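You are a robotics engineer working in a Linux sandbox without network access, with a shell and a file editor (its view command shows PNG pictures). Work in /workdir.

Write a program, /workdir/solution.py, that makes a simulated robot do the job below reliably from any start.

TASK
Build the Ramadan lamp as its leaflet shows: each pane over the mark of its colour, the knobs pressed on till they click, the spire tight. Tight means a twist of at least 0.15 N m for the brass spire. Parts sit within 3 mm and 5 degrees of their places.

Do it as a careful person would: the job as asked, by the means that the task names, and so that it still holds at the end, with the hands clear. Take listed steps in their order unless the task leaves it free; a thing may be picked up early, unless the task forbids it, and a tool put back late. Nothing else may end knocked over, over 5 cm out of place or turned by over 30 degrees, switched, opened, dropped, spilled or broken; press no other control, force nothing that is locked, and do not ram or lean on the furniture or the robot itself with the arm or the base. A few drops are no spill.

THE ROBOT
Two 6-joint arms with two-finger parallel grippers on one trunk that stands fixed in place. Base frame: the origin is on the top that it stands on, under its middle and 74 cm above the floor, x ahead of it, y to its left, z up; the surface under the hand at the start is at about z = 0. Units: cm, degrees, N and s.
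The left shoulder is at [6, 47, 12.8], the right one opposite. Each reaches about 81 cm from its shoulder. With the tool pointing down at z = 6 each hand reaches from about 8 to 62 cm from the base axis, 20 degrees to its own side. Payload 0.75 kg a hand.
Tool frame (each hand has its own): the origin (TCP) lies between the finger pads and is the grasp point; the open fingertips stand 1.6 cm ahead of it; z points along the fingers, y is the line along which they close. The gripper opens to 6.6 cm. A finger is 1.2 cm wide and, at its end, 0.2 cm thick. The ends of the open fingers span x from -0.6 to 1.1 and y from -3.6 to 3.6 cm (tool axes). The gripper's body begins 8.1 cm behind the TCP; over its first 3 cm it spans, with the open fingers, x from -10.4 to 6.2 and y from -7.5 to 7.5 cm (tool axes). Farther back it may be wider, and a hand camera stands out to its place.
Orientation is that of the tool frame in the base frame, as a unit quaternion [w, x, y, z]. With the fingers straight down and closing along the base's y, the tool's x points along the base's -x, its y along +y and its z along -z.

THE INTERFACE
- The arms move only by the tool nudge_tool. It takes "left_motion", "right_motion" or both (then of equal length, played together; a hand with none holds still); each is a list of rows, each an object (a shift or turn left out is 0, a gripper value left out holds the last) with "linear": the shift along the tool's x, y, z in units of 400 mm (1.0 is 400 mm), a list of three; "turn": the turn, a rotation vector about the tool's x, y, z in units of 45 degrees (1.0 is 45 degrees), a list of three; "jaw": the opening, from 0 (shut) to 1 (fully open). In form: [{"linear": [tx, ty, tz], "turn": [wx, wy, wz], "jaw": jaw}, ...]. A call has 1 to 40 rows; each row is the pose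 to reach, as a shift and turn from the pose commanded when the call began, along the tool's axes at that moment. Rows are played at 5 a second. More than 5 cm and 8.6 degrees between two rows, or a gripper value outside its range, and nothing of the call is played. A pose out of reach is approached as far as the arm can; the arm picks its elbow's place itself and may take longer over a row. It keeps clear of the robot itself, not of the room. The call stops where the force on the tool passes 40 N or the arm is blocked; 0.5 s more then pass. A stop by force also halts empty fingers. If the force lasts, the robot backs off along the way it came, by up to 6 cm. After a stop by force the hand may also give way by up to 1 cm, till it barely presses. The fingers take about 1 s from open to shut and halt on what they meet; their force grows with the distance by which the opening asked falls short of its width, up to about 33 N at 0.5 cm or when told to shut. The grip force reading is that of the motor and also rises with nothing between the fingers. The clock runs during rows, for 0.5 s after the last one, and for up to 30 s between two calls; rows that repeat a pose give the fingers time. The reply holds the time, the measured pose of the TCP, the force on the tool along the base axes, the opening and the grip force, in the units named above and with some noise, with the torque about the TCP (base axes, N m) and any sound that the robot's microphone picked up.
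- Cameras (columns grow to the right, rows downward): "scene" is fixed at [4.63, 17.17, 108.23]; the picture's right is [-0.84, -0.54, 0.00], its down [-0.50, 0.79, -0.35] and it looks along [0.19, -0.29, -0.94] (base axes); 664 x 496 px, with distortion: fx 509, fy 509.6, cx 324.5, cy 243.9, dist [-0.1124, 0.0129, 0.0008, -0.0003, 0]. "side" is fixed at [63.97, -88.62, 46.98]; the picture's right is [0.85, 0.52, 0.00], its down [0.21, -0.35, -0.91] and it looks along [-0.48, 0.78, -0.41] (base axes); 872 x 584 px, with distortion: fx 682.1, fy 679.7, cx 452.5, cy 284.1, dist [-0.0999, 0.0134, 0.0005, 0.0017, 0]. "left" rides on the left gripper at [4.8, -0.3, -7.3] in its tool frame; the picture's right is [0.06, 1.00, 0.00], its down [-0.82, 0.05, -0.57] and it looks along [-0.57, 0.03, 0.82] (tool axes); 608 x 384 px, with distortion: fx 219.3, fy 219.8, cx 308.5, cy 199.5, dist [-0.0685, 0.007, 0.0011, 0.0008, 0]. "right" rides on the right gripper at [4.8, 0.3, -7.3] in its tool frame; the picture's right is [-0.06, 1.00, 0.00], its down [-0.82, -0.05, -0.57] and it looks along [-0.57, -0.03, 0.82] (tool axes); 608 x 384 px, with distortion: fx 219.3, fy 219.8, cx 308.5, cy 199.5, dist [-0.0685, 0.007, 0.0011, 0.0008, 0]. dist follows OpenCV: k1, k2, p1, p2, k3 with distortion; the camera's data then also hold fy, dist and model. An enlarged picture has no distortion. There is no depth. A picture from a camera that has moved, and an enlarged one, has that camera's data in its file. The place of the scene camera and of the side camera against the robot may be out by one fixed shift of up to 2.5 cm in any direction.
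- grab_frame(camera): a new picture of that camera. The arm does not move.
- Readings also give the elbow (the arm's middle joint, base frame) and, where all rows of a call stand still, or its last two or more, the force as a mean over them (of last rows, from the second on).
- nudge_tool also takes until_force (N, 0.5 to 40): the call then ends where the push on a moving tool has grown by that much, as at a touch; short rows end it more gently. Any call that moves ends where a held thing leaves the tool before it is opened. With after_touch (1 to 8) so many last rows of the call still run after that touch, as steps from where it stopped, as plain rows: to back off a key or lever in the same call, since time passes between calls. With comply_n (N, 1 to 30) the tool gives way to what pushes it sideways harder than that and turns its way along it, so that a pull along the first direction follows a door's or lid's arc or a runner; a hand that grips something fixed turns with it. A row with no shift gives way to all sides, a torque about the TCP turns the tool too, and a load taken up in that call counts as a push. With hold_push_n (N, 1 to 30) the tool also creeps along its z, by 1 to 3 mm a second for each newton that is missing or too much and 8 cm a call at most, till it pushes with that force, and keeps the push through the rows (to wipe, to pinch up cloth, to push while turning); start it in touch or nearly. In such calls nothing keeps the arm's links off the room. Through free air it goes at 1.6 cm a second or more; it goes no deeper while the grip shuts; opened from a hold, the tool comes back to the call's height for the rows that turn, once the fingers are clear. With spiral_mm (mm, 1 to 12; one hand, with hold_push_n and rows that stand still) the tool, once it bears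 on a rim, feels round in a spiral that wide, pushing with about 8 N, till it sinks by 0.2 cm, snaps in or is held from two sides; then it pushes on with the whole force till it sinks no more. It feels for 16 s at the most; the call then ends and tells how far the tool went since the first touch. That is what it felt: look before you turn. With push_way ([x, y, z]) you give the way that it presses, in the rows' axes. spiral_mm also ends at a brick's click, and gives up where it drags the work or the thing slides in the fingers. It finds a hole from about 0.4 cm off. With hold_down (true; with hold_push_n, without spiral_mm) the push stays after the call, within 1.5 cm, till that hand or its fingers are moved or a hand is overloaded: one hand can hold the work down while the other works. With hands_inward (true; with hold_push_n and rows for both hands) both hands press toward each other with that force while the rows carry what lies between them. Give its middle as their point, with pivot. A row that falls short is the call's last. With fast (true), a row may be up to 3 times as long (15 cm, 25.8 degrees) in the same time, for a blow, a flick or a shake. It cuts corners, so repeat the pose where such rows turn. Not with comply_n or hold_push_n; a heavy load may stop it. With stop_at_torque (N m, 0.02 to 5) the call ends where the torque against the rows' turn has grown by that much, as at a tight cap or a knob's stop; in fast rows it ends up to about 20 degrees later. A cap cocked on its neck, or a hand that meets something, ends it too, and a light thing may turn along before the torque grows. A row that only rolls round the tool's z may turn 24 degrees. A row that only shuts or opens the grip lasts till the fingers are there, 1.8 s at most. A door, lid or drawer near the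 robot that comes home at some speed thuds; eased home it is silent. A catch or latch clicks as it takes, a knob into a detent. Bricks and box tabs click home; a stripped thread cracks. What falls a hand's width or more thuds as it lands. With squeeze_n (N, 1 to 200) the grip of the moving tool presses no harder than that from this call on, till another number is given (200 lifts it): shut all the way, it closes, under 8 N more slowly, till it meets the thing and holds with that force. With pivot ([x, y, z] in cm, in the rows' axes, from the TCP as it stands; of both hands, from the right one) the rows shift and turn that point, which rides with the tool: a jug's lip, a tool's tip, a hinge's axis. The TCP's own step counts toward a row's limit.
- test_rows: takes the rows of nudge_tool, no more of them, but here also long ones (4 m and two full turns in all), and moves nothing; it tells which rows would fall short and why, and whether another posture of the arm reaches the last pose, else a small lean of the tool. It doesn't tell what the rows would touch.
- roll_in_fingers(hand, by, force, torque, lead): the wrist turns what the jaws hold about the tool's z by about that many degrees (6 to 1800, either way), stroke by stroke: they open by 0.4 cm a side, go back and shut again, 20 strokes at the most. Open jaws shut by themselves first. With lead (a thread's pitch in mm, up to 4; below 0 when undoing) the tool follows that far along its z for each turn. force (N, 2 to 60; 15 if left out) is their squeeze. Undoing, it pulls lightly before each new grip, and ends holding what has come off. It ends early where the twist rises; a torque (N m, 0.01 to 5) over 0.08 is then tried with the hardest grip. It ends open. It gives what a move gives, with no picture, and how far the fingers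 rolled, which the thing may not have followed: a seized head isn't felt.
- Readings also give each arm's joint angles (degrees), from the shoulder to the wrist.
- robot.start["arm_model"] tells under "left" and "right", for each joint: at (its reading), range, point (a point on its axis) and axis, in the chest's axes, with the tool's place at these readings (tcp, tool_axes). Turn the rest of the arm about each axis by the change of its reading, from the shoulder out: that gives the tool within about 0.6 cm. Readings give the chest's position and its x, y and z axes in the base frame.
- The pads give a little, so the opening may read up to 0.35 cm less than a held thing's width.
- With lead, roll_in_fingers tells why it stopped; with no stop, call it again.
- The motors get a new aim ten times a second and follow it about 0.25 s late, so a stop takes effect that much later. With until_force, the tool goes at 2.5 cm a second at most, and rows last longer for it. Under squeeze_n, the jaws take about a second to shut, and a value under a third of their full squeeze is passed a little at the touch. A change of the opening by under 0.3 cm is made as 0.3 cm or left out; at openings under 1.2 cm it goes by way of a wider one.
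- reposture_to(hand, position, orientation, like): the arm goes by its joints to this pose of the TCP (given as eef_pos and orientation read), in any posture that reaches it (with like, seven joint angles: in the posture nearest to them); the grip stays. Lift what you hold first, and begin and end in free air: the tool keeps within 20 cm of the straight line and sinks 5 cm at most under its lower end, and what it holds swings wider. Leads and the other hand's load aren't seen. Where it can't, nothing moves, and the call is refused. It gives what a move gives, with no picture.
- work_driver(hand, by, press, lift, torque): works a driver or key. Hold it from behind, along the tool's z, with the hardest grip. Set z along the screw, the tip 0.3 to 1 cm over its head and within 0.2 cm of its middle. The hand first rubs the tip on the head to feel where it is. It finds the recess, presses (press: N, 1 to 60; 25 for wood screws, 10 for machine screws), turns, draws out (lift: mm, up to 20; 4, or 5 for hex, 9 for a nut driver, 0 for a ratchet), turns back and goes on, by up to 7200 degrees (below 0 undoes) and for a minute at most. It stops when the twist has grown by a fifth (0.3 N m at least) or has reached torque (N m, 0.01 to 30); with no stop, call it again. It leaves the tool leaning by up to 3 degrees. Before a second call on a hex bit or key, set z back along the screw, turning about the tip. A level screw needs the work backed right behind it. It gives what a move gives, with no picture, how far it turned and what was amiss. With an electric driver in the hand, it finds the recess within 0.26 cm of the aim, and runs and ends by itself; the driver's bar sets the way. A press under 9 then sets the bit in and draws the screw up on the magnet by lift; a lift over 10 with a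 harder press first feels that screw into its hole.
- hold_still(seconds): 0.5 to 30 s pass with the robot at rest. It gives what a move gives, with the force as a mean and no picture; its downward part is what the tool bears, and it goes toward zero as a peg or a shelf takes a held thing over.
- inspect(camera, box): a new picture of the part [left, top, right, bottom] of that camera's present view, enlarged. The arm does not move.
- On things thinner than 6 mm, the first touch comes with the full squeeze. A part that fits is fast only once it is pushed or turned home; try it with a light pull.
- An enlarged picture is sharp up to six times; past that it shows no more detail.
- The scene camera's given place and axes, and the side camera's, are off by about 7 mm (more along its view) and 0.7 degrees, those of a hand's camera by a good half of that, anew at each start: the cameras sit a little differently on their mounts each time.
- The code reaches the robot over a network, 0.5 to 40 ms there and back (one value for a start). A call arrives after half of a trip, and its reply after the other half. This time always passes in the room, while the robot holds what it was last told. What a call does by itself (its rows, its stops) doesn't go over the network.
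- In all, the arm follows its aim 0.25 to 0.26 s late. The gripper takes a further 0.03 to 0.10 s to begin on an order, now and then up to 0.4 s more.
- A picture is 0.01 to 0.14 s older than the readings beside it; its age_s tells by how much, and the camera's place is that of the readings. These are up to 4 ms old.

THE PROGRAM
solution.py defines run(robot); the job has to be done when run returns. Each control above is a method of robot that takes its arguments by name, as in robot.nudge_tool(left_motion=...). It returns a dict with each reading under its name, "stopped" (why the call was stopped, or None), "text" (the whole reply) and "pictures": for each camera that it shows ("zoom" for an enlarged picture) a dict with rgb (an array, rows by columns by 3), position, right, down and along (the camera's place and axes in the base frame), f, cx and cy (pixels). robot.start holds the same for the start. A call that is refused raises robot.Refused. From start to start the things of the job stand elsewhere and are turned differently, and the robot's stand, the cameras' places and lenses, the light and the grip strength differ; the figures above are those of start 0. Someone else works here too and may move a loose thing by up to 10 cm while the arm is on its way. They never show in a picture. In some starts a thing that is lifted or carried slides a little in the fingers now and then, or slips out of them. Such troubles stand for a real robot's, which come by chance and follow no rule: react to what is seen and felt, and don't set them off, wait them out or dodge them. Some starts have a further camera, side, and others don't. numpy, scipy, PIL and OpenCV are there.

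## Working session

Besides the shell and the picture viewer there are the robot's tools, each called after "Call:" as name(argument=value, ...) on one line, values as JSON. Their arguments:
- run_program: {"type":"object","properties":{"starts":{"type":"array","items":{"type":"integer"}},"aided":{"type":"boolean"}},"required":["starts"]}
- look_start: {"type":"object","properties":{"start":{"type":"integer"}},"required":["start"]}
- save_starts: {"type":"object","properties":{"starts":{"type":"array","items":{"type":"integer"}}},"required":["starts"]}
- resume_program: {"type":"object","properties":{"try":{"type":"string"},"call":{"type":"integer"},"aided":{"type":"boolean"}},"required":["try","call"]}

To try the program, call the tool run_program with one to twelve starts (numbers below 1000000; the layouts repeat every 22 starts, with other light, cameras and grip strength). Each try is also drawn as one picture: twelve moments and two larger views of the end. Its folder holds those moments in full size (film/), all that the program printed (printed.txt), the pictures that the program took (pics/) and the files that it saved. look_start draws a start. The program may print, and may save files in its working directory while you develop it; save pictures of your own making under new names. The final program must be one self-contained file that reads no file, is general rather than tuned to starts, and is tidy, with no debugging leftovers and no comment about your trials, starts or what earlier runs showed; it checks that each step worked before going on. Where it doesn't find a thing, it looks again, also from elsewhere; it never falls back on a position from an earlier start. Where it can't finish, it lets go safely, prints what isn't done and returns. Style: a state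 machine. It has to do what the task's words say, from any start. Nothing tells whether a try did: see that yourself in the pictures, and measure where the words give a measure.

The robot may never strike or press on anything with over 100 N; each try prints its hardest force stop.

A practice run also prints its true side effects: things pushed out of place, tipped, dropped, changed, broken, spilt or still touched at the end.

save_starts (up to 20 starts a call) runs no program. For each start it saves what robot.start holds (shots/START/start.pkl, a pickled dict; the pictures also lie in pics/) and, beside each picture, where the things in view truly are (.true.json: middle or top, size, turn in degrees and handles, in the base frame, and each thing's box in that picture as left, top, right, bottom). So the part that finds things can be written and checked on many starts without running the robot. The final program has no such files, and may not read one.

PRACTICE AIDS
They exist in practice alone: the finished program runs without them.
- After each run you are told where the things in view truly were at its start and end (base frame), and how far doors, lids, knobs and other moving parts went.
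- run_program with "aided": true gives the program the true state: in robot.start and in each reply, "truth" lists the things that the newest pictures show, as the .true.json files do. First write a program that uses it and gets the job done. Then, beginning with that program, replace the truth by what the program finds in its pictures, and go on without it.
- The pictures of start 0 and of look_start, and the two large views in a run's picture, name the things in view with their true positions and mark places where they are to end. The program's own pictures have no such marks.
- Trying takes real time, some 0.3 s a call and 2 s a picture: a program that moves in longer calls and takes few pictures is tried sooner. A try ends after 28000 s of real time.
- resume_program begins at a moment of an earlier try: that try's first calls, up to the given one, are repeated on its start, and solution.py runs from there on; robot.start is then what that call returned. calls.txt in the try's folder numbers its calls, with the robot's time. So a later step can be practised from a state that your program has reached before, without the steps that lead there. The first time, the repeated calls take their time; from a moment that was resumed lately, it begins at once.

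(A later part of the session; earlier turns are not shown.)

```bash
cd /workdir; cat src/e2_things.py src/f_bench.py
```

```text
from e_room import *

# ------------------------------------------------------------------------------------------ things


class Rest:
    """One way in which a shape lies on a flat top."""

    def __init__(self, shape, level, tipped=np.eye(4), yaws=(0, 0)):
        """level is the height at which it is looked for, yaws the range of turns that look different."""
        corners = carry(tipped, shape.corners)
        self.pose = shift(*-carry(tipped, shape.middle)[:2], -corners[:, 2].min()) @ tipped
        self.shape, self.level = shape, level
        step = min(20, np.degrees(0.5 / shape.radius))
        self.yaws = np.linspace(*yaws, int(np.ptp(yaws) / step) + 1, endpoint=False)
        self.few_yaws = np.linspace(*yaws, int(np.ptp(yaws) / 61) + 1, endpoint=False)

    def stencil(self, yaw):
        """Weights for the map's cells: positive within the shape, negative round it."""
        points = carry(turn(Z, yaw) @ self.pose, self.shape.skin(0.14))
        half = int(norm(points[:, :2]).max() / CELL) + 7
        inside = np.zeros((2 * half + 1,) * 2, np.float32)
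        inside[tuple(np.round(points[points[:, 2] > self.level - 0.1, :2].T / CELL).astype(int) + half)] = 1
        ring = cv2.dilate(inside, disc(1.0)) - cv2.dilate(inside, disc(0.2))
        return inside / inside.sum() - ring / ring.sum()


@dataclass(eq=False)
class Grip:
    pose: np.ndarray  # of the tool in the part's axes
    width: float
    opening: float
    cost: float
    final: bool  # whether the part may be fitted in this grip


def grips(point, depth, width, tilts, axes=(np.eye(4),), plays=(1.3, 0.6), cost=0.0, final=180):
    """Grips that close along the y of the axes and lean about it, the fingertips reaching depth past the point."""
    return [Grip(shift(*point) @ base @ turn(Y, 180 + tilt) @ shift(-PAD[0], 0, depth - PAD[2]), width, width + play,
                 cost + (play < 1), abs(tilt) <= final) for base in axes for tilt in tilts for play in plays]


def fan(widest, step):
    return np.arange(-widest, widest + 1, step)


@dataclass(eq=False)
class Kind:
    name: str
    shape: Shape
    colour: str
    rests: list
    twins: np.ndarray = None  # the turns that leave it as it was
    grips: list = None
    count: int = 1


@dataclass(eq=False)
class Thing:
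    kind: Kind
    pose: np.ndarray

    @property
    def middle(self):
        return carry(self.pose, self.kind.shape.middle)

    @property
    def support(self):
        """The height of its lowest point."""
        return carry(self.pose, self.kind.shape.corners)[:, 2].min()

    @property
    def body(self):
        return self.kind.shape, self.pose


def kind_of(name, shape, colour, rests, *more, **options):
    return Kind(name, shape, colour, [Rest(shape, *rest) for rest in rests], *more, **options)


UPRIGHT, LYING = np.eye(4), turn(Y, 90)
ROUND, SIXFOLD, TWOFOLD = (turn(Z, np.arange(0, 360, step)) for step in (15, 60, 180))
PANE_RESTS = [(8.4, UPRIGHT, (0, 180)), (0.2, turn(X, 90), (0, 180))]
PANE_GRIPS = grips((0, 0, 7.9), 1.0, 0.3, fan(30, 10), plays=[1.8])

leaflet = kind_of("leaflet", LEAFLET, "white", [(0, UPRIGHT, (-20, 20))])
frame = kind_of("frame", FRAME, "brass", [(2.0, UPRIGHT, (0, 60))])
rack = kind_of("rack", RACK, "wood or glass", [(1.1, UPRIGHT, (0, 180))])
board = kind_of("board", BOARD, "wood", [(1.1, UPRIGHT, (0, 180))])
candle = kind_of("candle", CANDLE, "white", [(6.3,), (1.5, LYING, (0, 360))], ROUND,
                 grips((0, 0, 6), 0.9, 3, fan(75, 15)))
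red_pane = kind_of("red pane", PANE, "red", PANE_RESTS, TWOFOLD, PANE_GRIPS, count=3)
green_pane = kind_of("green pane", PANE, "green", PANE_RESTS, TWOFOLD, PANE_GRIPS, count=3)
collar = kind_of("collar", COLLAR, "brass", [(0.5, UPRIGHT, (0, 60))], SIXFOLD,
                 grips((0, 5.65, 0.55), 0.35, 2.5, fan(20, 10), TWOFOLD))
knob = kind_of("knob", KNOB, "brass", [(0.65, LYING, (0, 360)), (1.1,)], ROUND,
               grips((0, 0, 0.85), 0.38, 1.3, fan(120, 15))
               + grips((0, 0, 1.2), 0.42, 2.4, [0], turn(X, [90, -90]), cost=2, final=-1), count=6)
dome = kind_of("dome", DOME, "brass", [(2.0, UPRIGHT, (0, 60)), (4.5, turn(Y, 114.6) @ turn(Z, 30), (0, 360))], SIXFOLD,
               grips((0, 0, 6.45), 0.6, 2.2, fan(70, 10), turn(Z, [0, 15, 30, 45]), plays=[1.5]))
blue_bead = kind_of("blue bead", BLUE_BEAD, "blue", [(1.1,), (1.5, LYING, (0, 360))], ROUND,
                    grips((0, 0, 1.1), 0.55, 3, fan(90, 15)))
white_bead = kind_of("white bead", WHITE_BEAD, "white", [(0.8,), (1.1, LYING, (0, 360))], ROUND,
                     grips((0, 0, 0.8), 0.42, 2.2, fan(90, 15)))
spire = kind_of("spire", SPIRE, "brass", [(1.25, LYING, (0, 360)), (1.1, turn(Y, 112.5), (0, 360)), (1.0,)], ROUND,
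                grips((0, 0, 0.76), 0.48, 2.5, [0, *np.outer([1, -1], [18, 34, 38, 52, 56, 72, 90, 112]).ravel()], final=0))
FITTINGS = leaflet, board, rack
KINDS = leaflet, frame, collar, dome, board, rack, red_pane, green_pane, candle, spire, blue_bead, white_bead, knob


@dataclass(eq=False)
class Seat:
    """The place of a part on the part that guides it."""
    kind: Kind
    base: Kind
    place: np.ndarray
    entry: float  # how far above its place the part meets its guide
    thing: Thing = None  # the part that sits there


def seats_of_lamp(pane_kinds):
    """The leaflet's steps in their order; within a step the order is free."""
    return [[Seat(candle, frame, shift(z=DECK), 1.26)],
            [Seat(kind, frame, side @ shift(0, PANE_PLANE, DECK), POST_TOP - DECK) for kind, side in zip(pane_kinds, SIXFOLD)],
            [Seat(collar, frame, shift(z=POST_TOP), PIN_TOP - POST_TOP)],
            [Seat(knob, frame, corner @ shift(PIN_CIRCLE, 0, POST_TOP + 1), 0.9) for corner in SIXFOLD],
            [Seat(dome, collar, shift(z=0.3), 0.7)],
            [Seat(blue_bead, dome, shift(z=7.2), 4.5)],
            [Seat(white_bead, dome, shift(z=9.4), 2.3)],
            [Seat(spire, dome, shift(z=11), 0.7)]]
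from e2_things import *

# --------------------------------------------------------------------------------------- the bench


def unseen_ground():
    """Heights to keep above while the table has not been looked at."""
    x, y = np.moveaxis(map_points(), -1, 0)
    return np.maximum(16 + 2.2 * np.maximum(x - 50, 0), robot_ground())


def robot_ground():
    """Heights of the camera mast and of the arms' feet."""
    x, y = np.moveaxis(map_points(), -1, 0)
    mast, foot = np.hypot(np.maximum(x, 0), y), np.hypot(np.maximum(x - 6, 0), abs(y) - 47)
    return np.select([mast < 2.6, mast < 3.7, mast < 4.9, (foot < 5.5) & (x > 0), foot < 6.9, foot < 10.6],
                     [99, 12, 7, 21, 9.5, 1.0], 0).astype(np.float32)


class Bench:
    """What is known of the table, and the arms' safe ways over it."""

    def __init__(self, robot):
        self.left, self.right = self.arms = [Arm(robot, "left"), Arm(robot, "right")]
        self.ground = unseen_ground()
        self.table = None  # a mask of its top on the map
        self.things = []

    def lacks(self, kind):
        return kind.count - sum(thing.kind is kind for thing in self.things)

    def the(self, kind):
        return next(thing for thing in self.things if thing.kind is kind)

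    def pose_of(self, seat):
        return self.the(seat.base).pose @ seat.place

    def set_down(self, thing):
        """Gives a thing the height of the top that lies under it."""
        cell = cells(thing.middle)
        on_wood = any(footprint(*other.body, 0)[cell] for other in self.things if other.kind in (board, rack))
        top = WOOD_TOP if on_wood else min(self.ground[cell], WOOD_TOP) if thing.kind is collar else robot_ground()[cell]
        thing.pose = shift(z=top - thing.support) @ thing.pose

    def other(self, arm):
        return self.right if arm is self.left else self.left

    def bodies(self, *without):
        return [thing.body for thing in self.things if thing not in without]

    def obstacles(self, *without):
        return Obstacles(self.ground, self.bodies(*without, self.left.held, self.right.held))

    def roomy(self, arm, alone=False):
        """A test for joint readings at which the arm and its load may travel."""
        obstacles = self.obstacles()
        load = carry(arm.grip, arm.held.kind.shape.skin(1.0)) if arm.held else None
        return lambda q: is_clear(arm, q, obstacles, None if alone else self.other(arm), load)

    def back_out(self, arm):
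        """Raises the hand, straight up if it can, till it has room to travel."""
        roomy, tool = self.roomy(arm, alone=True), arm.tool
        homeward = unit((arm.shoulder - tool)[:3, 3] * (1, 1, 0))
        for way in (UP, unit(UP - tool[:3, 2]), unit(UP + homeward), homeward):
            poses = shift(*np.outer(way, np.arange(0, 24, 0.7))) @ tool
            q = arm.solve(poses)
            good = roomy(q) & np.logical_and.accumulate(np.isfinite(q).all(1))
            if good[0]:
                return
            if good.any():
                return arm.step_to(poses[good.argmax()])

    def go(self, arm, q):
        self.back_out(arm)
        ends = [[end, *arm.solve(shift(z=[4, 9, 15]) @ arm.links(end)[2])] for end in (arm.q, q)]
        arm.follow(find_route(*ends, self.roomy(arm)))

    def come_to(self, arm, tool, way, distance):
        """Brings the hand to a distance from a pose, travelling the last of it along the way toward that pose."""
        poses = shift(*np.outer(way, distance + np.arange(0, 22, 0.5))) @ tool
        q = arm.solve(poses)
        good = self.roomy(arm)(q) & np.logical_and.accumulate(allowed(q))
        if not good.any():
            raise Setback("no room for the hand to come in")
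        first = good.argmax()
        first += first > 0 and good[first + 1:first + 2].any()
        self.go(arm, q[first])
        arm.settle(poses[first], 0.25, tries=2)
        if first:
            arm.step_to(poses[0], 1.0)

    def park(self, arm):
        side = np.sign(arm.shoulder[1, 3])
        q = arm.solve(shift(26, 42 * side, 29) @ turn(Y, 180))
        if abs(q - arm.q).max() > 5:
            self.go(arm, q)

    def viewpoints(self, arm, point, distances, slants, pitch=24):
        """Joint readings and camera poses that show a point in the part of the picture above the fingers."""
        distance, slant, azimuth, roll = grid(distances, slants, np.arange(0, 360, 30), np.arange(0, 360, 30))
        cameras = (shift(*point) @ turn(Z, azimuth) @ turn(Y, slant) @ shift(z=distance) @ turn(X, 180)
                   @ turn(Z, roll) @ turn(X, -pitch))[(slant > 0) | (azimuth == 0)]
        q = arm.solve(cameras @ inv(arm.eye))
        return q[allowed(q)], cameras[allowed(q)]

    def face(self, arm, thing, distances, slants, liking=lambda ways: 0):
        """Moves a camera to where it sees most of a thing; liking rates the directions from the thing to it."""
        q, cameras = self.viewpoints(arm, thing.middle, distances, slants)
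        places, place = np.unique(cameras[:, :3, 3].round(2), axis=0, return_inverse=True)
        points = carry(thing.pose, thing.kind.shape.skin(thing.kind.shape.radius / 2))
        blockers = self.bodies(thing) + self.other(arm).bodies
        hidden = np.array([np.any([shape.hides(shift(*-eye) @ pose, points - eye) for shape, pose in blockers], 0).mean()
                           for eye in places])
        rays = cameras[:, :3, 3] - thing.middle
        cost = 4 * hidden[place.ravel()] + norm(rays) / 15 + norm(q - arm.q) / 500 - liking(unit(rays))
        roomy = self.roomy(arm)
        for batch in np.array_split(q[np.argsort(cost)], len(q) // 60 + 1):
            for choice in batch[roomy(batch)][:1]:
                return self.go(arm, choice)
        raise Setback(f"the {arm.side} camera cannot face the {thing.kind.name}")

    def sweep(self):
        """Wide pictures of the whole table."""
        views = []
        for arm in self.arms:
            self.park(self.other(arm))
            side = np.sign(arm.shoulder[1, 3])
            for column, y in enumerate((48, 28, 6)):
                for x in (3, 20, 37, 54)[column == 0:][::1 if column % 2 else -1]:
                    target = np.array([x, y * side, 0])
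                    q, cameras = self.viewpoints(arm, target, [34, 38], [0, 10, 20, 30], 28)
                    cost = norm(cameras[:, :2, 3] - target[:2]) + 15 * abs(cameras[:, 0, 0]) + 0.03 * norm(q - arm.q)
                    q = q[np.argsort(cost)[:60]]
                    for choice in q[self.roomy(arm)(q)][:1]:
                        self.go(arm, choice)
                        views.append(photograph(arm))
        return views


def seen_from_above(view, image, height):
    """A picture of a view laid onto the map at a height."""
    lens = np.array([[view.focal, 0, view.centre[0]], [0, view.focal, view.centre[1]], [0, 0, 1]])
    plane = np.array([[0, CELL, CORNER[0]], [CELL, 0, CORNER[1]], [0, 0, height], [0, 0, 1]])
    return cv2.warpPerspective(image, lens @ inv(view.pose)[:3] @ plane, CELLS[::-1], flags=cv2.INTER_LINEAR | cv2.WARP_INVERSE_MAP)


def spot_frame(views):
    """The frame is the only brass thing that fills a disc as wide as its deck."""
    guesses = []
    for view in views:
        brass = seen_from_above(view, view.tint("brass"), DECK - 1)
        filled = cv2.filter2D(brass, -1, disc(6.6) / disc(6.6).sum())
        cell = np.unravel_index(filled.argmax(), CELLS)
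        guesses.append((filled[cell], CORNER + CELL * np.array(cell), view))
    found = []
    for _, place, view in sorted(guesses, key=lambda guess: -guess[0])[:4]:
        for yaw in (0, 20, 40):
            found.append(measure_frame(view, shift(*place) @ turn(Z, yaw), 1.0, 8))
    pose, share = max(found, key=lambda result: result[1])
    if share < 0.25:
        raise Setback("the frame is not to be seen")
    return shift(*pose[:2, 3]) @ turn(Z, heading(pose[:3, 0]))


def measure_frame(view, pose, doubt, yaw_doubt):
    spread = np.array([doubt, doubt, doubt, 2 * doubt, 2 * doubt, yaw_doubt])
    pose, _ = match_outline(FRAME, "brass", pose, [view], spread, pose @ shift(z=5), blurs=(1.2, 0.6, 0.3, 0.15)[int(doubt < 1):])
    return match_edges(FRAME, pose, [view], spread, pose @ shift(z=5))


def fit_errors(sightings, frame):
    """Sets the arms' errors so that all sightings (view, frame's pose in the camera's axes) agree.

    Gives the frame's pose and each sighting's misfit in cm.
    """
    marks = hexagon([(7, 0), (5.6, PIN_TOP)]).reshape(-1, 3)
    arms = list(dict.fromkeys(view.arm for view, _ in sightings))
    doubts = np.array([[0.2] * 3 + [0.3] * 3, [2.0] * 6, [1.5] * 6, [0.4] * 3 + [0.6] * 3])

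    def misfits(x):
        pose = frame @ motion(np.c_[x[:, :2], np.zeros((len(x), 3)), x[:, 2]])
        rows = []
        for view, seen in sightings:
            errors = x[:, 3:].reshape(len(x), -1, 4, 6)[:, arms.index(view.arm)] * doubts
            camera = view.arm.links(view.q, errors)[2] @ view.arm.mount @ motion(errors[:, 3])
            expected, wanted = carry(inv(camera) @ pose, marks), carry(seen, marks)
            rows.append((expected[..., :2] / expected[..., 2:] - wanted[:, :2] / wanted[:, 2:]) * wanted[:, 2:])
        return np.stack(rows, 1).reshape(len(x), len(sightings), -1)

    x = least_squares(lambda x: np.c_[misfits(x).reshape(len(x), -1) / 0.03, x[:, 3:]], 3 + 24 * len(arms), 4)
    for arm, errors in zip(arms, x[3:].reshape(-1, 4, 6) * doubts):
        arm.errors = errors
    return frame @ shift(x[0], x[1]) @ turn(Z, x[2]), np.sqrt(np.mean(misfits(x[None])[0] ** 2, 1))


def calibrate(bench, frame):
    """Finds each arm's errors from pictures of the frame, taken in very different postures."""
    sightings = []
    for arm in bench.arms[::-1]:
        bench.park(bench.other(arm))
        q, _ = bench.viewpoints(arm, carry(frame, (0, 0, 6)), [28, 35], [0, 15, 30, 45], 22)
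        q = q[bench.roomy(arm)(q)]
        chosen = [q[norm(q - q.mean(0)).argmin()]]
        while len(chosen) < 9:
            chosen.append(q[norm((q[:, None] - chosen) * (2, 1.5, 1.2, 1, 1, 0.4)).min(1).argmax()])
        for number in range(len(chosen)):
            bench.go(arm, chosen.pop(norm(np.array(chosen) - arm.q).argmin()))
            view = photograph(arm, carry(frame, (0, 0, 6)), 12 if number < 2 else 10)
            pose, share = measure_frame(view, frame, *((1.5, 4) if number < 3 else (0.5, 1.5)))
            if share > 0.25:
                sightings.append((view, inv(view.pose) @ pose))
                frame, misfits = fit_errors(sightings, frame)
    return frame, misfits
```

```bash
cd /workdir; cat src/g_survey.py src/h_plan.py
```

```text
from f_bench import *

# -------------------------------------------------------------------------------------- the survey


class Survey:
    """Maps of where several views agree on a colour."""

    def __init__(self, views):
        self.views, self.masks = views, [view.uncovered([]) for view in views]
        self.tints, self.search = {}, robot_ground() < 2
        x, y = np.moveaxis(map_points(), -1, 0)
        self.weights = []
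        for view in views:
            ahead = (x - view.pose[0, 3]) * view.pose[0, 2] + (y - view.pose[1, 3]) * view.pose[1, 2] - view.pose[2, 3] * view.pose[2, 2]
            near = np.exp(-((x - view.pose[0, 3]) ** 2 + (y - view.pose[1, 3]) ** 2) / (2 * 22 ** 2))
            self.weights.append((near * (ahead > 12)).astype(np.float32))

    def cover(self, *bodies):
        """Leaves out of the views what is already known."""
        self.masks = [mask & view.uncovered(bodies) for view, mask in zip(self.views, self.masks)]

    def agreement(self, colour, height):
        if colour not in self.tints:
            self.tints = {colour: [np.log(0.12 + 0.88 * view.tint(colour)).astype(np.float32) for view in self.views]}
        total = np.zeros(CELLS + (2,), np.float32)
        for view, tint, mask, weight in zip(self.views, self.tints[colour], self.masks, self.weights):
            total += seen_from_above(view, np.dstack([tint * mask, mask]), height) * weight[..., None]
        return (np.exp((total[..., 0] + 0.06 * np.log(0.12)) / (total[..., 1] + 0.06)) - 0.12) / 0.88 * self.search

    def table(self):
        """A mask of the table's top."""
        _, labels, stats, _ = cv2.connectedComponentsWithStats((self.agreement("table", 0) > 0.3).astype(np.uint8))
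        top = (labels == 1 + stats[1:, cv2.CC_STAT_AREA].argmax()).astype(np.uint8)
        outline = cv2.convexHull(cv2.findNonZero(cv2.morphologyEx(top, cv2.MORPH_OPEN, disc(2))))
        return cv2.fillConvexPoly(top * 0, outline, 1) > 0

    def candidates(self, kind):
        """Likely poses for a kind of thing, the best first."""
        best, poses, choice = np.zeros(CELLS, np.float32), [], np.zeros(CELLS, int)
        for rest, support in itertools.product(kind.rests, (0,) if kind in (frame, *FITTINGS) else (0, WOOD_TOP)):
            shares = self.agreement(kind.colour, support + rest.level).astype(np.float32)
            for yaw in rest.yaws:
                score = cv2.filter2D(shares, -1, rest.stencil(yaw), borderType=cv2.BORDER_CONSTANT)
                score *= 1 if rest is kind.rests[0] else 0.88
                choice[score > best] = len(poses)
                best = np.maximum(best, score)
                poses.append(shift(z=support) @ turn(Z, yaw) @ rest.pose)
        while best.max() > 0.28:
            cell = np.unravel_index(best.argmax(), CELLS)
            pose = shift(*CORNER + CELL * np.array(cell)) @ poses[choice[cell]]
            self.score = best.max()
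            yield pose
            best[footprint(kind.shape, pose, 0.2 + 0.5 * min(kind.shape.radius, 4))] = 0

    def nearest_views(self, point, count):
        def shows(view, mask):
            pixel = view.pixels(point)
            return view.inside(pixel, 8) and mask[int(pixel[1]), int(pixel[0])]
        showing = [view for view, mask in zip(self.views, self.masks) if shows(view, mask)]
        return sorted(showing, key=lambda view: norm(view.pose[:3, 3] - point))[:count]


def recognise(thing, views, others, doubt, afresh=False):
    """Fits a resting thing to the views; afresh, in every way that it may lie. Gives its pose and the overlap."""
    kind, poses = thing.kind, [thing.pose]

    def fit(pose, blurs, yaw_doubt):
        spread = np.array([doubt, doubt, 0, 0, 0, yaw_doubt])
        return match_outline(kind.shape, kind.colour, pose, views, spread, shift(*carry(pose, kind.shape.middle)), others, blurs)[0]

    alike = [(shape, pose) for shape, pose in others if shape not in (BOARD, RACK)]
    if afresh:
        poses += [shift(*thing.middle[:2], thing.support) @ turn(Z, yaw) @ rest.pose for rest in kind.rests for yaw in rest.few_yaws]
        poses = np.array([fit(pose, (0.3,), 20) for pose in poses])
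        poses = poses[np.argsort(-overlap(kind.shape, kind.colour, poses, views, alike))[:3]]
    blurs = [blur for blur in (0.8, 0.4, 0.2, 0.1) if blur <= max(doubt, 0.2)]
    poses = [fit(pose, blurs, 30 * doubt / kind.shape.radius) for pose in poses]
    overlaps = overlap(kind.shape, kind.colour, poses, views, alike)
    return poses[overlaps.argmax()], overlaps.max()


def take_stock(bench, views):
    """Adds to the bench the things that the views show and that it lacks."""
    survey, first = Survey(views), bench.table is None
    if first:
        bench.table = survey.table()
    survey.search &= bench.table
    survey.cover(*[thing.body for thing in bench.things if thing.kind not in (board, rack)])
    for kind in filter(bench.lacks, KINDS):
        for pose in itertools.islice(survey.candidates(kind), kind.count + 3):
            thing, fits = Thing(kind, pose), 1
            if kind is rack and any(norm(other.middle - thing.middle) < 8 for other in bench.things if other.kind is board):
                continue
            if kind not in (collar, *FITTINGS):
                bench.set_down(thing)
            if kind.shape not in (PANE, LEAFLET, RACK):
                thing.pose, fits = recognise(thing, survey.nearest_views(thing.middle, 3), bench.bodies(), 0.3)
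            thing.note = (survey.score, fits)
            if fits > 0.4:
                bench.things.append(thing)
                if kind not in (board, rack):
                    survey.cover(thing.body)
            if not bench.lacks(kind):
                break
    if first:
        bench.ground = robot_ground()
        wood = cv2.morphologyEx((survey.agreement("wood", 1.1) > 0.35).astype(np.uint8), cv2.MORPH_OPEN, disc(0.4)) > 0
        for thing in bench.things:
            if thing.kind is collar and thing.support > 0.5:
                bench.ground[footprint(*thing.body, 0) | wood & footprint(*thing.body, 4)] = WOOD_TOP
        off_table = cv2.dilate(bench.table.astype(np.uint8), disc(3)) == 0
        bench.ground[off_table & (map_points()[..., 0] > 18)] = 99
from g_survey import *

# -------------------------------------------------------------------------------- choosing grips

HOVER = 0.7  # the gap between a part and its guide while it is lined up
LOOK = 4.5  # how far from a grip the hand stops for a last look
HOP = 5.0  # the cost of putting a part down and gripping it anew


def away(tool):
    """The direction from which the open hand comes to a grip."""
    return unit(UP - tool[..., :3, 2])


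def lift_needed(thing, pose, obstacles):
    """How far a part has to be lifted from a pose to have room to travel."""
    lifts = np.arange(1, 22, 0.5)
    points = carry(shift(z=lifts) @ pose, thing.kind.shape.skin(1.0))
    return lifts[np.argmax((obstacles.gap(points) >= ROOM) & (points[..., 2].min(-1) >= 3))] + 0.3


def grip_costs(arm, kind, poses, lifts, obstacles, final=False):
    """The cost of each grip on a part at each of these poses, in each of the part's twin turns."""
    tools = poses[:, None, None] @ kind.twins @ np.array([grip.pose for grip in kind.grips])[:, None]
    costs = np.full(tools.shape[:3], np.inf)
    sound = (abs(tools[..., 2, 1]) < 0.12) & (tools[..., 2, 2] < 0.05) & (carry(tools, PAD)[..., 2] > 0)
    for number, grip in enumerate(kind.grips):
        which, twin = np.nonzero(sound[:, number] & (grip.final or not final))
        tool = tools[which, number, twin]
        stations = [tool, shift(*away(tool).T * LOOK) @ tool, shift(z=np.asarray(lifts)[which]) @ tool]
        q = arm.solve(np.array(stations))
        keep = np.flatnonzero(allowed(q).all(0) & np.all(np.ptp(q, axis=0) < 60, -1))
        tips, body = gaps(arm, q[0, keep], obstacles, grip.opening)
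        tips, body, keep = (values[(tips >= 0.05) & (body >= 0.8)] for values in (tips, body, keep))
        free = np.minimum(*gaps(arm, q[1, keep], obstacles, grip.opening)) >= 0.5
        margin = np.minimum(q[:, keep] - LOWEST, HIGHEST - q[:, keep]).min((0, 2), initial=99)
        cost = (grip.cost + ((180 - lean(tool[keep])) / 50) ** 2 + 3 * np.maximum(0.3 - tips, 0) + 0.7 * (MARGINS[-1] - body)
                + np.maximum(1 - margin / 15, 0) ** 2 + abs(q[0, keep, 5]) / 500)
        costs[which[keep[free]], number, twin[keep[free]]] = cost[free]
    return costs


def free_spots(bench, thing, avoid=None):
    """Places on the table with the most room, at which a thing may be put down."""
    free = bench.table & (bench.ground == 0)
    for body in bench.bodies(thing):
        free &= ~footprint(*body, 0)
    room = cv2.distanceTransform((free if avoid is None else free & ~avoid).astype(np.uint8), cv2.DIST_L2, 5) * CELL
    points = map_points()
    reach = np.min([norm(points - arm.shoulder[:2, 3]) for arm in bench.arms], 0)
    merit = np.where((room > thing.kind.shape.radius + 1.2) & (reach < 52) & (points[..., 0] > 4), np.minimum(room, 10), -99)
    merit -= 0.12 * norm(points - (24, 0))
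    spots = []
    while merit.max() > -50 and len(spots) < 14:
        spots.append(points[np.unravel_index(merit.argmax(), CELLS)])
        merit[norm(points - spots[-1]) < 9] = -99
    return spots


@dataclass
class Move:
    """One grip on a thing: it is taken at one of its twin poses and let go at another pose."""
    arm: Arm
    thing: Thing
    grip: Grip
    twin: np.ndarray
    goal: np.ndarray
    seat: Seat  # None when it goes onto the table


def plan(bench, thing, seats=(), avoid=None, shunned=()):
    """The first move on the cheapest way to one of the seats or, with none given, to a spot off the mask avoid."""
    kind, obstacles = thing.kind, bench.obstacles(thing)

    def costs_at(poses, final=False):
        lifts = [lift_needed(thing, pose, obstacles) for pose in poses]
        return np.array([grip_costs(arm, kind, np.array(poses), lifts, obstacles, final) for arm in bench.arms]).swapaxes(0, 1)

    def links(here, there):
        return (here.min(-1)[:, None] + there.min(-1)).min((2, 3))

    goals, start = [bench.pose_of(seat) for seat in seats], costs_at([thing.pose])
    for arm, grip in shunned:
        start[0, bench.arms.index(arm), kind.grips.index(grip)] += 2
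    if not np.isfinite(start).any():
        raise Setback(f"there is no room to grip the {kind.name}")
    ends = costs_at(goals, True) if seats else start[:0]
    onward = np.zeros(len(seats))
    if links(start, ends).min(initial=np.inf) > HOP + 4:
        rests = [rest for rest in kind.rests if rest is kind.rests[0] or lean(rest.pose) < 1]
        stops = [shift(*spot) @ turn(Z, yaw) @ rest.pose for spot in free_spots(bench, thing, avoid)
                 for rest in rests for yaw in rest.few_yaws if kind.shape is not PANE]
        if stops:
            costs = costs_at(stops)
            further = HOP + norm(np.array(stops)[:, :2, 3] - (24, 0)) / 25 + (links(costs, ends).min(1) if seats else 0)
            further = np.minimum(further, HOP + (links(costs, costs) + further).min(1))
            goals, ends, onward = goals + stops, np.concatenate([ends, costs]), np.concatenate([onward, further])
    totals = start.min(-1) + ends.min(-1) + onward[:, None, None]
    if not np.isfinite(totals).any():
        raise Setback(f"there is no way to bring the {kind.name} to its place")
    goal, arm, grip = np.unravel_index(totals.argmin(), totals.shape)
    plan.cost = totals.min()
    return Move(bench.arms[arm], thing, kind.grips[grip], kind.twins[start[0, arm, grip].argmin()],
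                goals[goal] @ kind.twins[ends[goal, arm, grip].argmin()], seats[goal] if goal < len(seats) else None)


# -------------------------------------------------------------------------- a site for the frame

POST_GRIPS = [shift(6.32, 0, 11.2) @ turn(Z, side) @ turn(Y, 180) @ shift(-PAD[0]) for side in (90, -90)]


def trail(pose, bearing, length):
    """The poses of the frame as the post on its x axis is pulled along a straight line, for each cm."""
    steps = np.arange(length + 1)
    lag = 2 * np.degrees(np.arctan(np.tan(np.radians(bearing) / 2) * np.exp(-steps / PIN_CIRCLE)))
    return pose @ shift(PIN_CIRCLE) @ turn(Z, bearing) @ shift(steps) @ turn(Z, -lag) @ shift(-PIN_CIRCLE)


def site_faults(bench, places):
    """By how many cm places of the frame are too far from the arm that fetches the panes, and from the other arm."""
    panes = np.mean([thing.middle for thing in bench.things if thing.kind.shape in (PANE, RACK)] or [UP], 0)
    near, far = sorted((arm.shoulder[:2, 3] for arm in bench.arms), key=lambda shoulder: norm(shoulder - panes[:2]))
    return (np.maximum(norm(places - near) - 44.5, 0) + 0.5 * np.maximum(norm(places - far) - 56, 0)
            + np.maximum(14 - places[..., 0], 0))


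def plan_pull(bench):
    """How best to draw the frame within reach: (arm, grip, its poses, the loose things in the way), or None."""
    lamp = bench.the(frame)
    if site_faults(bench, lamp.pose[:2, 3]) < 1.5:
        return None
    loose = [thing for thing in bench.things if thing.kind in (candle, knob, spire, blue_bead, white_bead)]
    fixed = ~bench.table | (bench.ground > 0)
    for body in bench.bodies(lamp, *loose):
        fixed |= footprint(*body, 0)
    room = cv2.distanceTransform((~fixed).astype(np.uint8), cv2.DIST_L2, 5) * CELL
    rim = hexagon([(7.4, 0)])[0]
    rim = np.vstack([rim, (rim + np.roll(rim, 1, 0)) / 2])
    obstacles, options = bench.obstacles(lamp), []
    for corner, bearing in itertools.product(SIXFOLD, fan(60, 10)):
        poses = trail(lamp.pose @ corner, bearing, 30)
        spare = room[cells(carry(poses, rim))].min(1)
        local = np.array([carry(inv(poses), thing.middle)[:, :2] for thing in loose]).reshape(-1, len(poses), 2)
        distance = (local @ SIXFOLD[:, :2, 1].T).max(-1) - 7.4 - np.reshape([min(t.kind.shape.radius, 2) for t in loose], (-1, 1))
        hit = np.logical_or.accumulate(distance < np.minimum(0.8, distance[:, :1] - 0.1), 1)
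        cost = (site_faults(bench, poses[:, :2, 3]) + 1.2 * hit.sum(0) + 0.4 * np.sum((distance < 3) & ~hit, 0)
                + 0.04 * np.arange(len(poses)) + abs(bearing) / 60 + 0.3 * np.maximum(2.5 - spare, 0))
        cost[np.logical_or.accumulate(spare < min(1.0, spare[0] - 0.2))] = np.inf
        for arm, grip in itertools.product(bench.arms, POST_GRIPS):
            q = arm.solve(np.array([poses @ grip, shift(z=7) @ poses @ grip]))
            good = allowed(q).all(0) & (abs(np.diff(q[0, :, 5], prepend=q[0, 0, 5])) < 40) & np.isfinite(cost)
            good[good] = np.minimum(*gaps(arm, q[0, good], obstacles, 3)) > 0.7
            last = np.where(np.logical_and.accumulate(good), cost, np.inf).argmin()
            if last > 1:
                options.append((cost[last], arm, grip, poses[:last + 1], [t for t, h in zip(loose, hit[:, last]) if h]))
    best = min(options, key=lambda option: option[0], default=None)
    if best and site_faults(bench, best[3][-1, :2, 3]) < site_faults(bench, lamp.pose[:2, 3]) - 0.7:
        return best[1:]
```

```bash
cd /workdir; cat src/i_skills.py solution.py dev/harness.py dev/fake.py tmp/p1.py
```

```text
from h_plan import *

# ------------------------------------------------------------------------------- handling the parts

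RESTING = np.array([0.15, 0.15, 0.03, 1.0, 1.0, 3.0])  # doubts in cm and degrees: about a thing that rests,
IN_FINGERS = np.array([0.3, 0.05, 0.3, 0.8, 4.0, 1.0])  # about a thing in the fingers, along the tool's axes,
ARM_DOUBT = np.array([0.12, 0.12, 0.12, 0.25, 0.25, 0.3])  # and about where a calibrated arm is


def note(*words):
    pass


class Lost(Setback):
    """A thing is not where it was believed to be."""

    def __init__(self, thing):
        super().__init__(f"the {thing.kind.name} is not where it was")
        self.thing = thing


def locate(bench, arm, thing, doubt, afresh=False):
    """Measures a resting thing with the arm's camera from where that is; gives how far its pose has changed."""
    shape, before = thing.kind.shape, thing.pose
    view = photograph(arm, thing.middle, shape.radius + 1.5 + doubt)
    others = bench.bodies(thing)
    pose, fits = recognise(thing, [view], others, doubt, afresh)
    thing.pose, share = match_edges(shape, pose, [view], RESTING, shift(*carry(pose, shape.middle)), others)
    note("locate", thing.kind.name, round(fits, 2), round(share, 2), thing.middle, round(lean(thing.pose)), view=view, bodies=[thing.body])
    if fits < (0.3 if shape is PANE else 0.55):
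        raise Lost(thing)
    bench.set_down(thing)
    return norm(thing.middle - carry(before, shape.middle))


def examine(bench, thing):
    """A close look at a thing from above, to see where and how it lies."""
    arm = min(bench.arms, key=lambda arm: norm(arm.shoulder[:3, 3] - thing.middle))
    bench.park(bench.other(arm))
    bench.back_out(arm)
    arm.set_jaw(JAW)
    bench.face(arm, thing, thing.kind.shape.radius + np.array([14, 18, 24]), [0, 12, 25, 40], lambda ways: 4 * ways[:, 2])
    locate(bench, arm, thing, 0.8, afresh=thing.kind.shape.radius < 3)


def pick(bench, move):
    arm, thing, grip = move.arm, move.thing, move.grip
    bench.park(bench.other(arm))
    bench.back_out(arm)
    arm.set_jaw(grip.opening)
    thing.pose = thing.pose @ move.twin
    way = away(thing.pose @ grip.pose)
    bench.come_to(arm, thing.pose @ grip.pose, way, LOOK)
    if locate(bench, arm, thing, 0.4) > 0.8:
        raise Setback(f"the {thing.kind.name} has shifted")
    tool = thing.pose @ grip.pose
    reach = 0.8 + min(carry(thing.pose, thing.kind.shape.corners)[:, 2].max() - carry(tool, PAD)[2], 2.2)
    arm.step_to(shift(*way * (reach + 0.6)) @ tool, 1.2)
    left = arm.feed(tool, way, step=0.3, push=0.45)
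    arm.ease(way)
    note("at grip", round(left, 2), arm.miss(tool, PAD), arm.force)
    if left > 0.3:
        raise Setback(f"the fingers do not get down beside the {thing.kind.name}")
    off = six_of(inv(arm.tool) @ tool)
    arm.set_jaw(0)
    note("width", arm.width)
    if not -0.45 < arm.width - grip.width < 0.25 or arm.width < 0.08:
        arm.set_jaw(grip.opening)
        raise Setback(f"the fingers have not got the {thing.kind.name}")
    arm.held, arm.grip = thing, motion(off * (1, 0, 1, 0, 1, 0)) @ inv(grip.pose)
    arm.step_to(shift(z=1.5) @ arm.tool, 0.6)
    bench.back_out(arm)


def let_go(bench, arm, opening):
    arm.ease()
    thing, arm.held = arm.held, None
    thing.pose = arm.tool @ arm.grip
    arm.set_jaw(opening)
    arm.step_to(shift(z=1.2) @ arm.tool, 0.6)


def put_down(bench, move):
    arm = move.arm
    tool = move.goal @ inv(arm.grip)
    bench.come_to(arm, tool, UP, 1.2)
    left = arm.feed(tool, step=0.2, push=0.3, beyond=0.8)
    note("put", round(left, 2), arm.force)
    let_go(bench, arm, move.grip.opening)
    move.thing.pose = shift(*(move.thing.pose - move.goal)[:2, 3]) @ move.goal
    bench.back_out(arm)


def sight(bench, arm, thing, base, focus, doubt, axes):
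    """Measures a part and the lamp under it together, with both cameras and against this arm's reckoning."""
    shape, other = thing.kind.shape, bench.other(arm)
    hands = arm.bodies + other.bodies
    of_part, of_base, close = [], [], []
    for eye, doubts in ((arm, ()), (other, (2,))):
        close.append(photograph(eye, *((thing.middle, shape.radius + 1) if shape.radius > 3 else (focus, 3.2))))
        wide = photograph(eye, (base.middle + focus) / 2, base.kind.shape.radius)
        of_part.append(Sighting(close[-1], shape, thing.pose, bench.bodies(thing) + hands, (0, *doubts)))
        of_base += [Sighting(view, *base.body, bench.bodies(base) + hands, (1, *doubts)) for view in (close[-1], wide)]
    moves = match_together(of_part + of_base, [(axes, doubt), (shift(*focus), ARM_DOUBT * 1.5), (shift(*focus), ARM_DOUBT)],
                           (0.4, 0.3, 0.2, 0.12, 0.08, 0.06))
    note("sight", thing.kind.name, six_of(inv(axes) @ moves[0] @ axes), carry(moves[1], focus) - focus, carry(moves[2], focus) - focus,
         [(round(float(s.agreeing), 2), int(s.points)) for s in of_part + of_base], sightings=of_part + of_base, moves=moves)
    return moves[0] @ thing.pose, moves[1] @ base.pose, agreeing(of_part), agreeing(of_base)


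def fit(bench, move):
    """Lines the held part up over its seat, feeds it in and lets it go."""
    arm, thing, seat = move.arm, move.thing, move.seat
    base = bench.the(seat.base)
    place = inv(base.pose) @ move.goal
    bench.come_to(arm, move.goal @ inv(arm.grip), UP, seat.entry + HOVER)
    thing.pose = arm.tool @ arm.grip
    across = arm.tool[:3, 1]
    bench.other(arm).set_jaw(JAW)
    bench.face(bench.other(arm), thing, thing.kind.shape.radius + np.array([15, 20, 26, 33]), [50, 65, 80],
               lambda ways: np.minimum(abs(ways @ across), 0.8) - ways[:, 2])
    for attempt in range(4):
        thing.pose = arm.tool @ arm.grip
        mouth = carry(base.pose @ place, (0, 0, seat.entry))
        pose, guide, seen, lamp_seen = sight(bench, arm, thing, base, mouth + UP, IN_FINGERS, arm.tool @ shift(*PAD - (0, 0, 0.6)))
        arm.grip = inv(arm.tool) @ pose
        tool, foot = guide @ place @ inv(arm.grip), arm.grip[:3, 3]
        arm.step_to(shift(z=seat.entry + HOVER) @ tool, 0.6)
        arm.feed(shift(z=seat.entry + 0.1) @ tool, point=foot)
        note("over", arm.miss(tool, foot), arm.force)
        left = arm.feed(shift(z=max(seat.entry - 0.7, 0)) @ tool, point=foot, steer=False, push=0.55)
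        note("in", round(left, 2), round(arm.lead, 2), arm.miss(tool, foot), arm.force)
        if left < 0.25:
            break
        arm.ease()
        arm.step_to(shift(z=seat.entry + HOVER) @ tool, 0.6)
    else:
        raise Setback(f"the {thing.kind.name} does not go in")
    left = arm.feed(tool, point=foot, step=0.4, steer=False, push=0.6, beyond=0.4)
    note("home", round(left, 2), round(arm.lead, 2), arm.miss(tool, foot), arm.force)
    let_go(bench, arm, move.grip.opening)
    thing.pose, seat.thing = base.pose @ place, thing
    bench.back_out(arm)


def pull_frame(bench, arm, grip, poses):
    """Slides the frame along the table by one post."""
    lamp = bench.the(frame)
    bench.park(bench.other(arm))
    bench.back_out(arm)
    arm.set_jaw(3.0)
    bench.come_to(arm, poses[0] @ grip, UP, 6)
    arm.step_to(shift(z=3.8) @ poses[0] @ grip, 1.0)
    if arm.feed(poses[0] @ grip, step=0.5, push=0.5) > 0.5:
        raise Setback("the fingers do not get round the post")
    arm.set_jaw(0)
    note("post", arm.width)
    for pose in poses[2::2][:-1].tolist() + [poses[-1]]:
        arm.step_to(np.array(pose) @ grip, 0.7)
        note("pull", arm.miss(np.array(pose) @ grip, PAD), arm.force, arm.width)
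    pose = arm.tool @ inv(grip)
    lamp.pose = shift(*pose[:2, 3]) @ turn(Z, heading(pose[:3, 0])) @ inv(poses[0]) @ lamp.pose
    arm.set_jaw(3.6)
    bench.back_out(arm)
import sys; sys.path.insert(0,'/workdir/dev')
from harness import *
import i_skills
from i_skills import *
def run(robot):
    robot=Proxy(robot); robot.n=77; note=i_skills.note=noter(robot)
    b,views,F,S,_=load('/workdir/runs/014_start0/cal.pkl'); revive(b,robot)
    for v in views: v.place()
    for a in b.arms: a.lead=0
    b.table=None; b.things=[Thing(frame,F)]; take_stock(b,views)
    while True:
        r=plan_pull(b)
        if not r: break
        arm,g,poses,hit=r
        if hit:
            examine(b,hit[0]); m=plan(b,hit[0],avoid=np.any([footprint(FRAME,p,3) for p in poses[::2]],0)); pick(b,m); put_down(b,m)
        else:
            pull_frame(b,arm,g,poses); L=b.the(frame); note('frame',six_of(L.pose)); arm.set_jaw(JAW)
            b.face(arm,L,[26,32],[15,30]); v=photograph(arm,L.middle,12); p,sh=measure_frame(v,L.pose,1.0,8); L.pose=shift(*p[:2,3])@turn(Z,heading(p[:3,0])); note('frame',six_of(p),sh,view=v,bodies=[L.body])
    steps=seats_of_lamp([red_pane,green_pane]*3)
    dump('c%d'%robot.n,(b,steps))
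    t=b.the(candle); examine(b,t); m=plan(b,t,steps[0]); pick(b,m); fit(b,m)
    t=b.the(red_pane); examine(b,t); m=plan(b,t,steps[1][::2]); pick(b,m); fit(b,m)
    dump('c%d'%robot.n,(b,steps))
import os; os.environ["OPENBLAS_NUM_THREADS"]="1"
import sys,pickle,time,copy,glob; sys.path.insert(0,'/workdir/src')
import numpy as np
np.set_printoptions(precision=2,suppress=True,linewidth=200)
class Proxy:
    """counts calls, logs truth; not pickled"""
    def __init__(s,robot): s._r=robot; s.start=robot.start; s.Refused=robot.Refused; s.n=0; s.truth=[]; s.t=0
    def __getattr__(s,name):
        if name.startswith('__'): raise AttributeError(name)
        f=getattr(s._r,name)
        def call(**k):
            s.n+=1; r=f(**k); s.t=r.get('time_s',s.t)
            if 'truth' in r: s.truth=r['truth']
            return r
        return call
    def __reduce__(s): return (type(None),())
def log(*a):
    with open('log.txt','a') as f: print(*a,file=f)
def dump(name,obj): pickle.dump(obj,open(name+'.pkl','wb'))
def load(p): return pickle.load(open(p,'rb'))
def revive(b,robot):
    for a in b.arms: a.robot=robot
def noter(robot,pics=True):
    """replacement for note(): logs words and writes overlay pictures"""
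    import cv2
    from show import bgr,dots,mont
    def note(*a,view=None,bodies=(),sightings=None,moves=None):
        log('%d %ds'%(robot.n,robot.t),*a)
        if not pics: return
        if view is not None:
            im=bgr(view)
            for s,p in bodies: dots(im,view,s,p)
            cv2.imwrite('n%04d.jpg'%robot.n,im)
        if sightings:
            ims={}
            for s in sightings:
                p=s.pose
                for d in s.doubts: p=moves[d]@p
                dots(ims.setdefault(id(s.view),bgr(s.view)),s.view,s.shape,p,(255,0,255) if s.doubts[0]==0 else (255,255,0),s.others,sp=4)
            mont(list(ims.values()),'n%04d.jpg'%robot.n,len(ims),500)
            dump('s%04d'%robot.n,(sightings,moves))
    return note
from harness import *
from b_arm import *
class Fake:
    """kinematic stand-in for planning tests"""
    Refused=RuntimeError
    def __init__(s,n):
        s.start=load(f'/workdir/shots/{n}/start.pkl'); s.A={h:Arm(s,h) for h in('left','right')}
        s.T={h:a.as_read(a.q) for h,a in s.A.items()}; s.w={h:6.6 for h in s.A}; s.t=0; s.n=0
    def __reduce__(s): return (type(None),())
    def reply(s):
        r=dict(stopped=None,text='',time_s=s.t)
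        for h,a in s.A.items():
            q=joints_for(inv(a.shoulder)@s.T[h])
            r.update({h+'_eef_pos':s.T[h][:3,3],h+'_orientation':np.roll(Rotation.from_matrix(s.T[h][:3,:3]).as_quat(),1),h+'_joint angles':np.insert(q*a.signs,2,0),h+'_gripper_width':s.w[h],h+'_wrist_force':np.zeros(3)})
        return r
    def nudge_tool(s,**k):
        s.n+=1
        for h in s.A:
            rows=k.get(h+'_motion')
            if rows:
                P=[s.T[h]]+[s.T[h]@motion(np.r_[np.multiply(r['linear'],40),np.multiply(r['turn'],45)]) for r in rows]
                d=six_of(inv(np.array(P[:-1]))@np.array(P[1:])); assert len(rows)<=40 and norm(d[:,:3]).max()<5 and norm(d[:,3:]).max()<8.6,d
                s.T[h]=P[-1]; s.t+=.5+.2*len(rows)
                if 'jaw' in rows[0]: s.w[h]=rows[0]['jaw']*6.6
        return s.reply()
    def inspect(s,camera,box):
        s.n+=1; a=s.A[camera]; C=s.T[camera]@a.mount; z=608/(box[2]-box[0])
        return dict(pictures=dict(zoom=dict(rgb=np.zeros((384,608,3),np.uint8),f=219.3*z,cx=(308.5-box[0])*z,cy=(199.5-box[1])*z,position=C[:3,3],right=C[:3,0],down=C[:3,1],along=C[:3,2])))
from s2 import *
from h_plan import *
def stock(n):
    b,F=load(f'/workdir/tmp/bench{n}.pkl'); K={k.name:k for k in KINDS}
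    for t in b.things: t.kind=K[t.kind.name]
    return b
def show(m): return '%s %s%.0f>%.0f%s c%.1f'%(m.thing.kind.name[:3],m.arm.side[0],180-lean(m.thing.pose@m.twin@m.grip.pose),180-lean(m.goal@m.grip.pose),'' if m.seat else ' @(%.0f,%.0f)'%tuple(m.goal[:2,3]),plan.cost)
if __name__=='__main__':
  for n in map(int,sys.argv[1:]):
    b=stock(n); t0=time.time(); L=b.the(frame); out=['== %d'%n,'%s f%.1f'%(L.pose[:2,3].round(),site_faults(b,L.pose[:2,3]))]
    try:
      for _ in range(8):
        r=plan_pull(b)
        if not r: break
        arm,g,poses,hit=r
        if hit:
            m=plan(b,hit[0],avoid=np.any([footprint(FRAME,p,3) for p in poses[::2]],0)); hit[0].pose=m.goal; out.append(show(m))
        else: L.pose=poses[-1]; out.append('PULL %s %d %s f%.1f'%(arm.side,len(poses),L.pose[:2,3].round(),site_faults(b,L.pose[:2,3])))
      for step in seats_of_lamp([red_pane,green_pane]*3):
        for _ in range(20):
            open_=[s for s in step if not s.thing]
            if not open_: break
            c=[t for t in b.things if t.kind is open_[0].kind and t not in [s.thing for s in step]]
            if not c: out.append('none'); break
            m=plan(b,c[0],[s for s in open_ if s.kind is c[0].kind]); out.append(show(m)); m.thing.pose=m.goal
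            if m.seat: m.seat.thing=m.thing
    except Setback as e: out.append('FAIL '+str(e))
    print(' | '.join(out),'%.0fs'%(time.time()-t0),flush=True)
```

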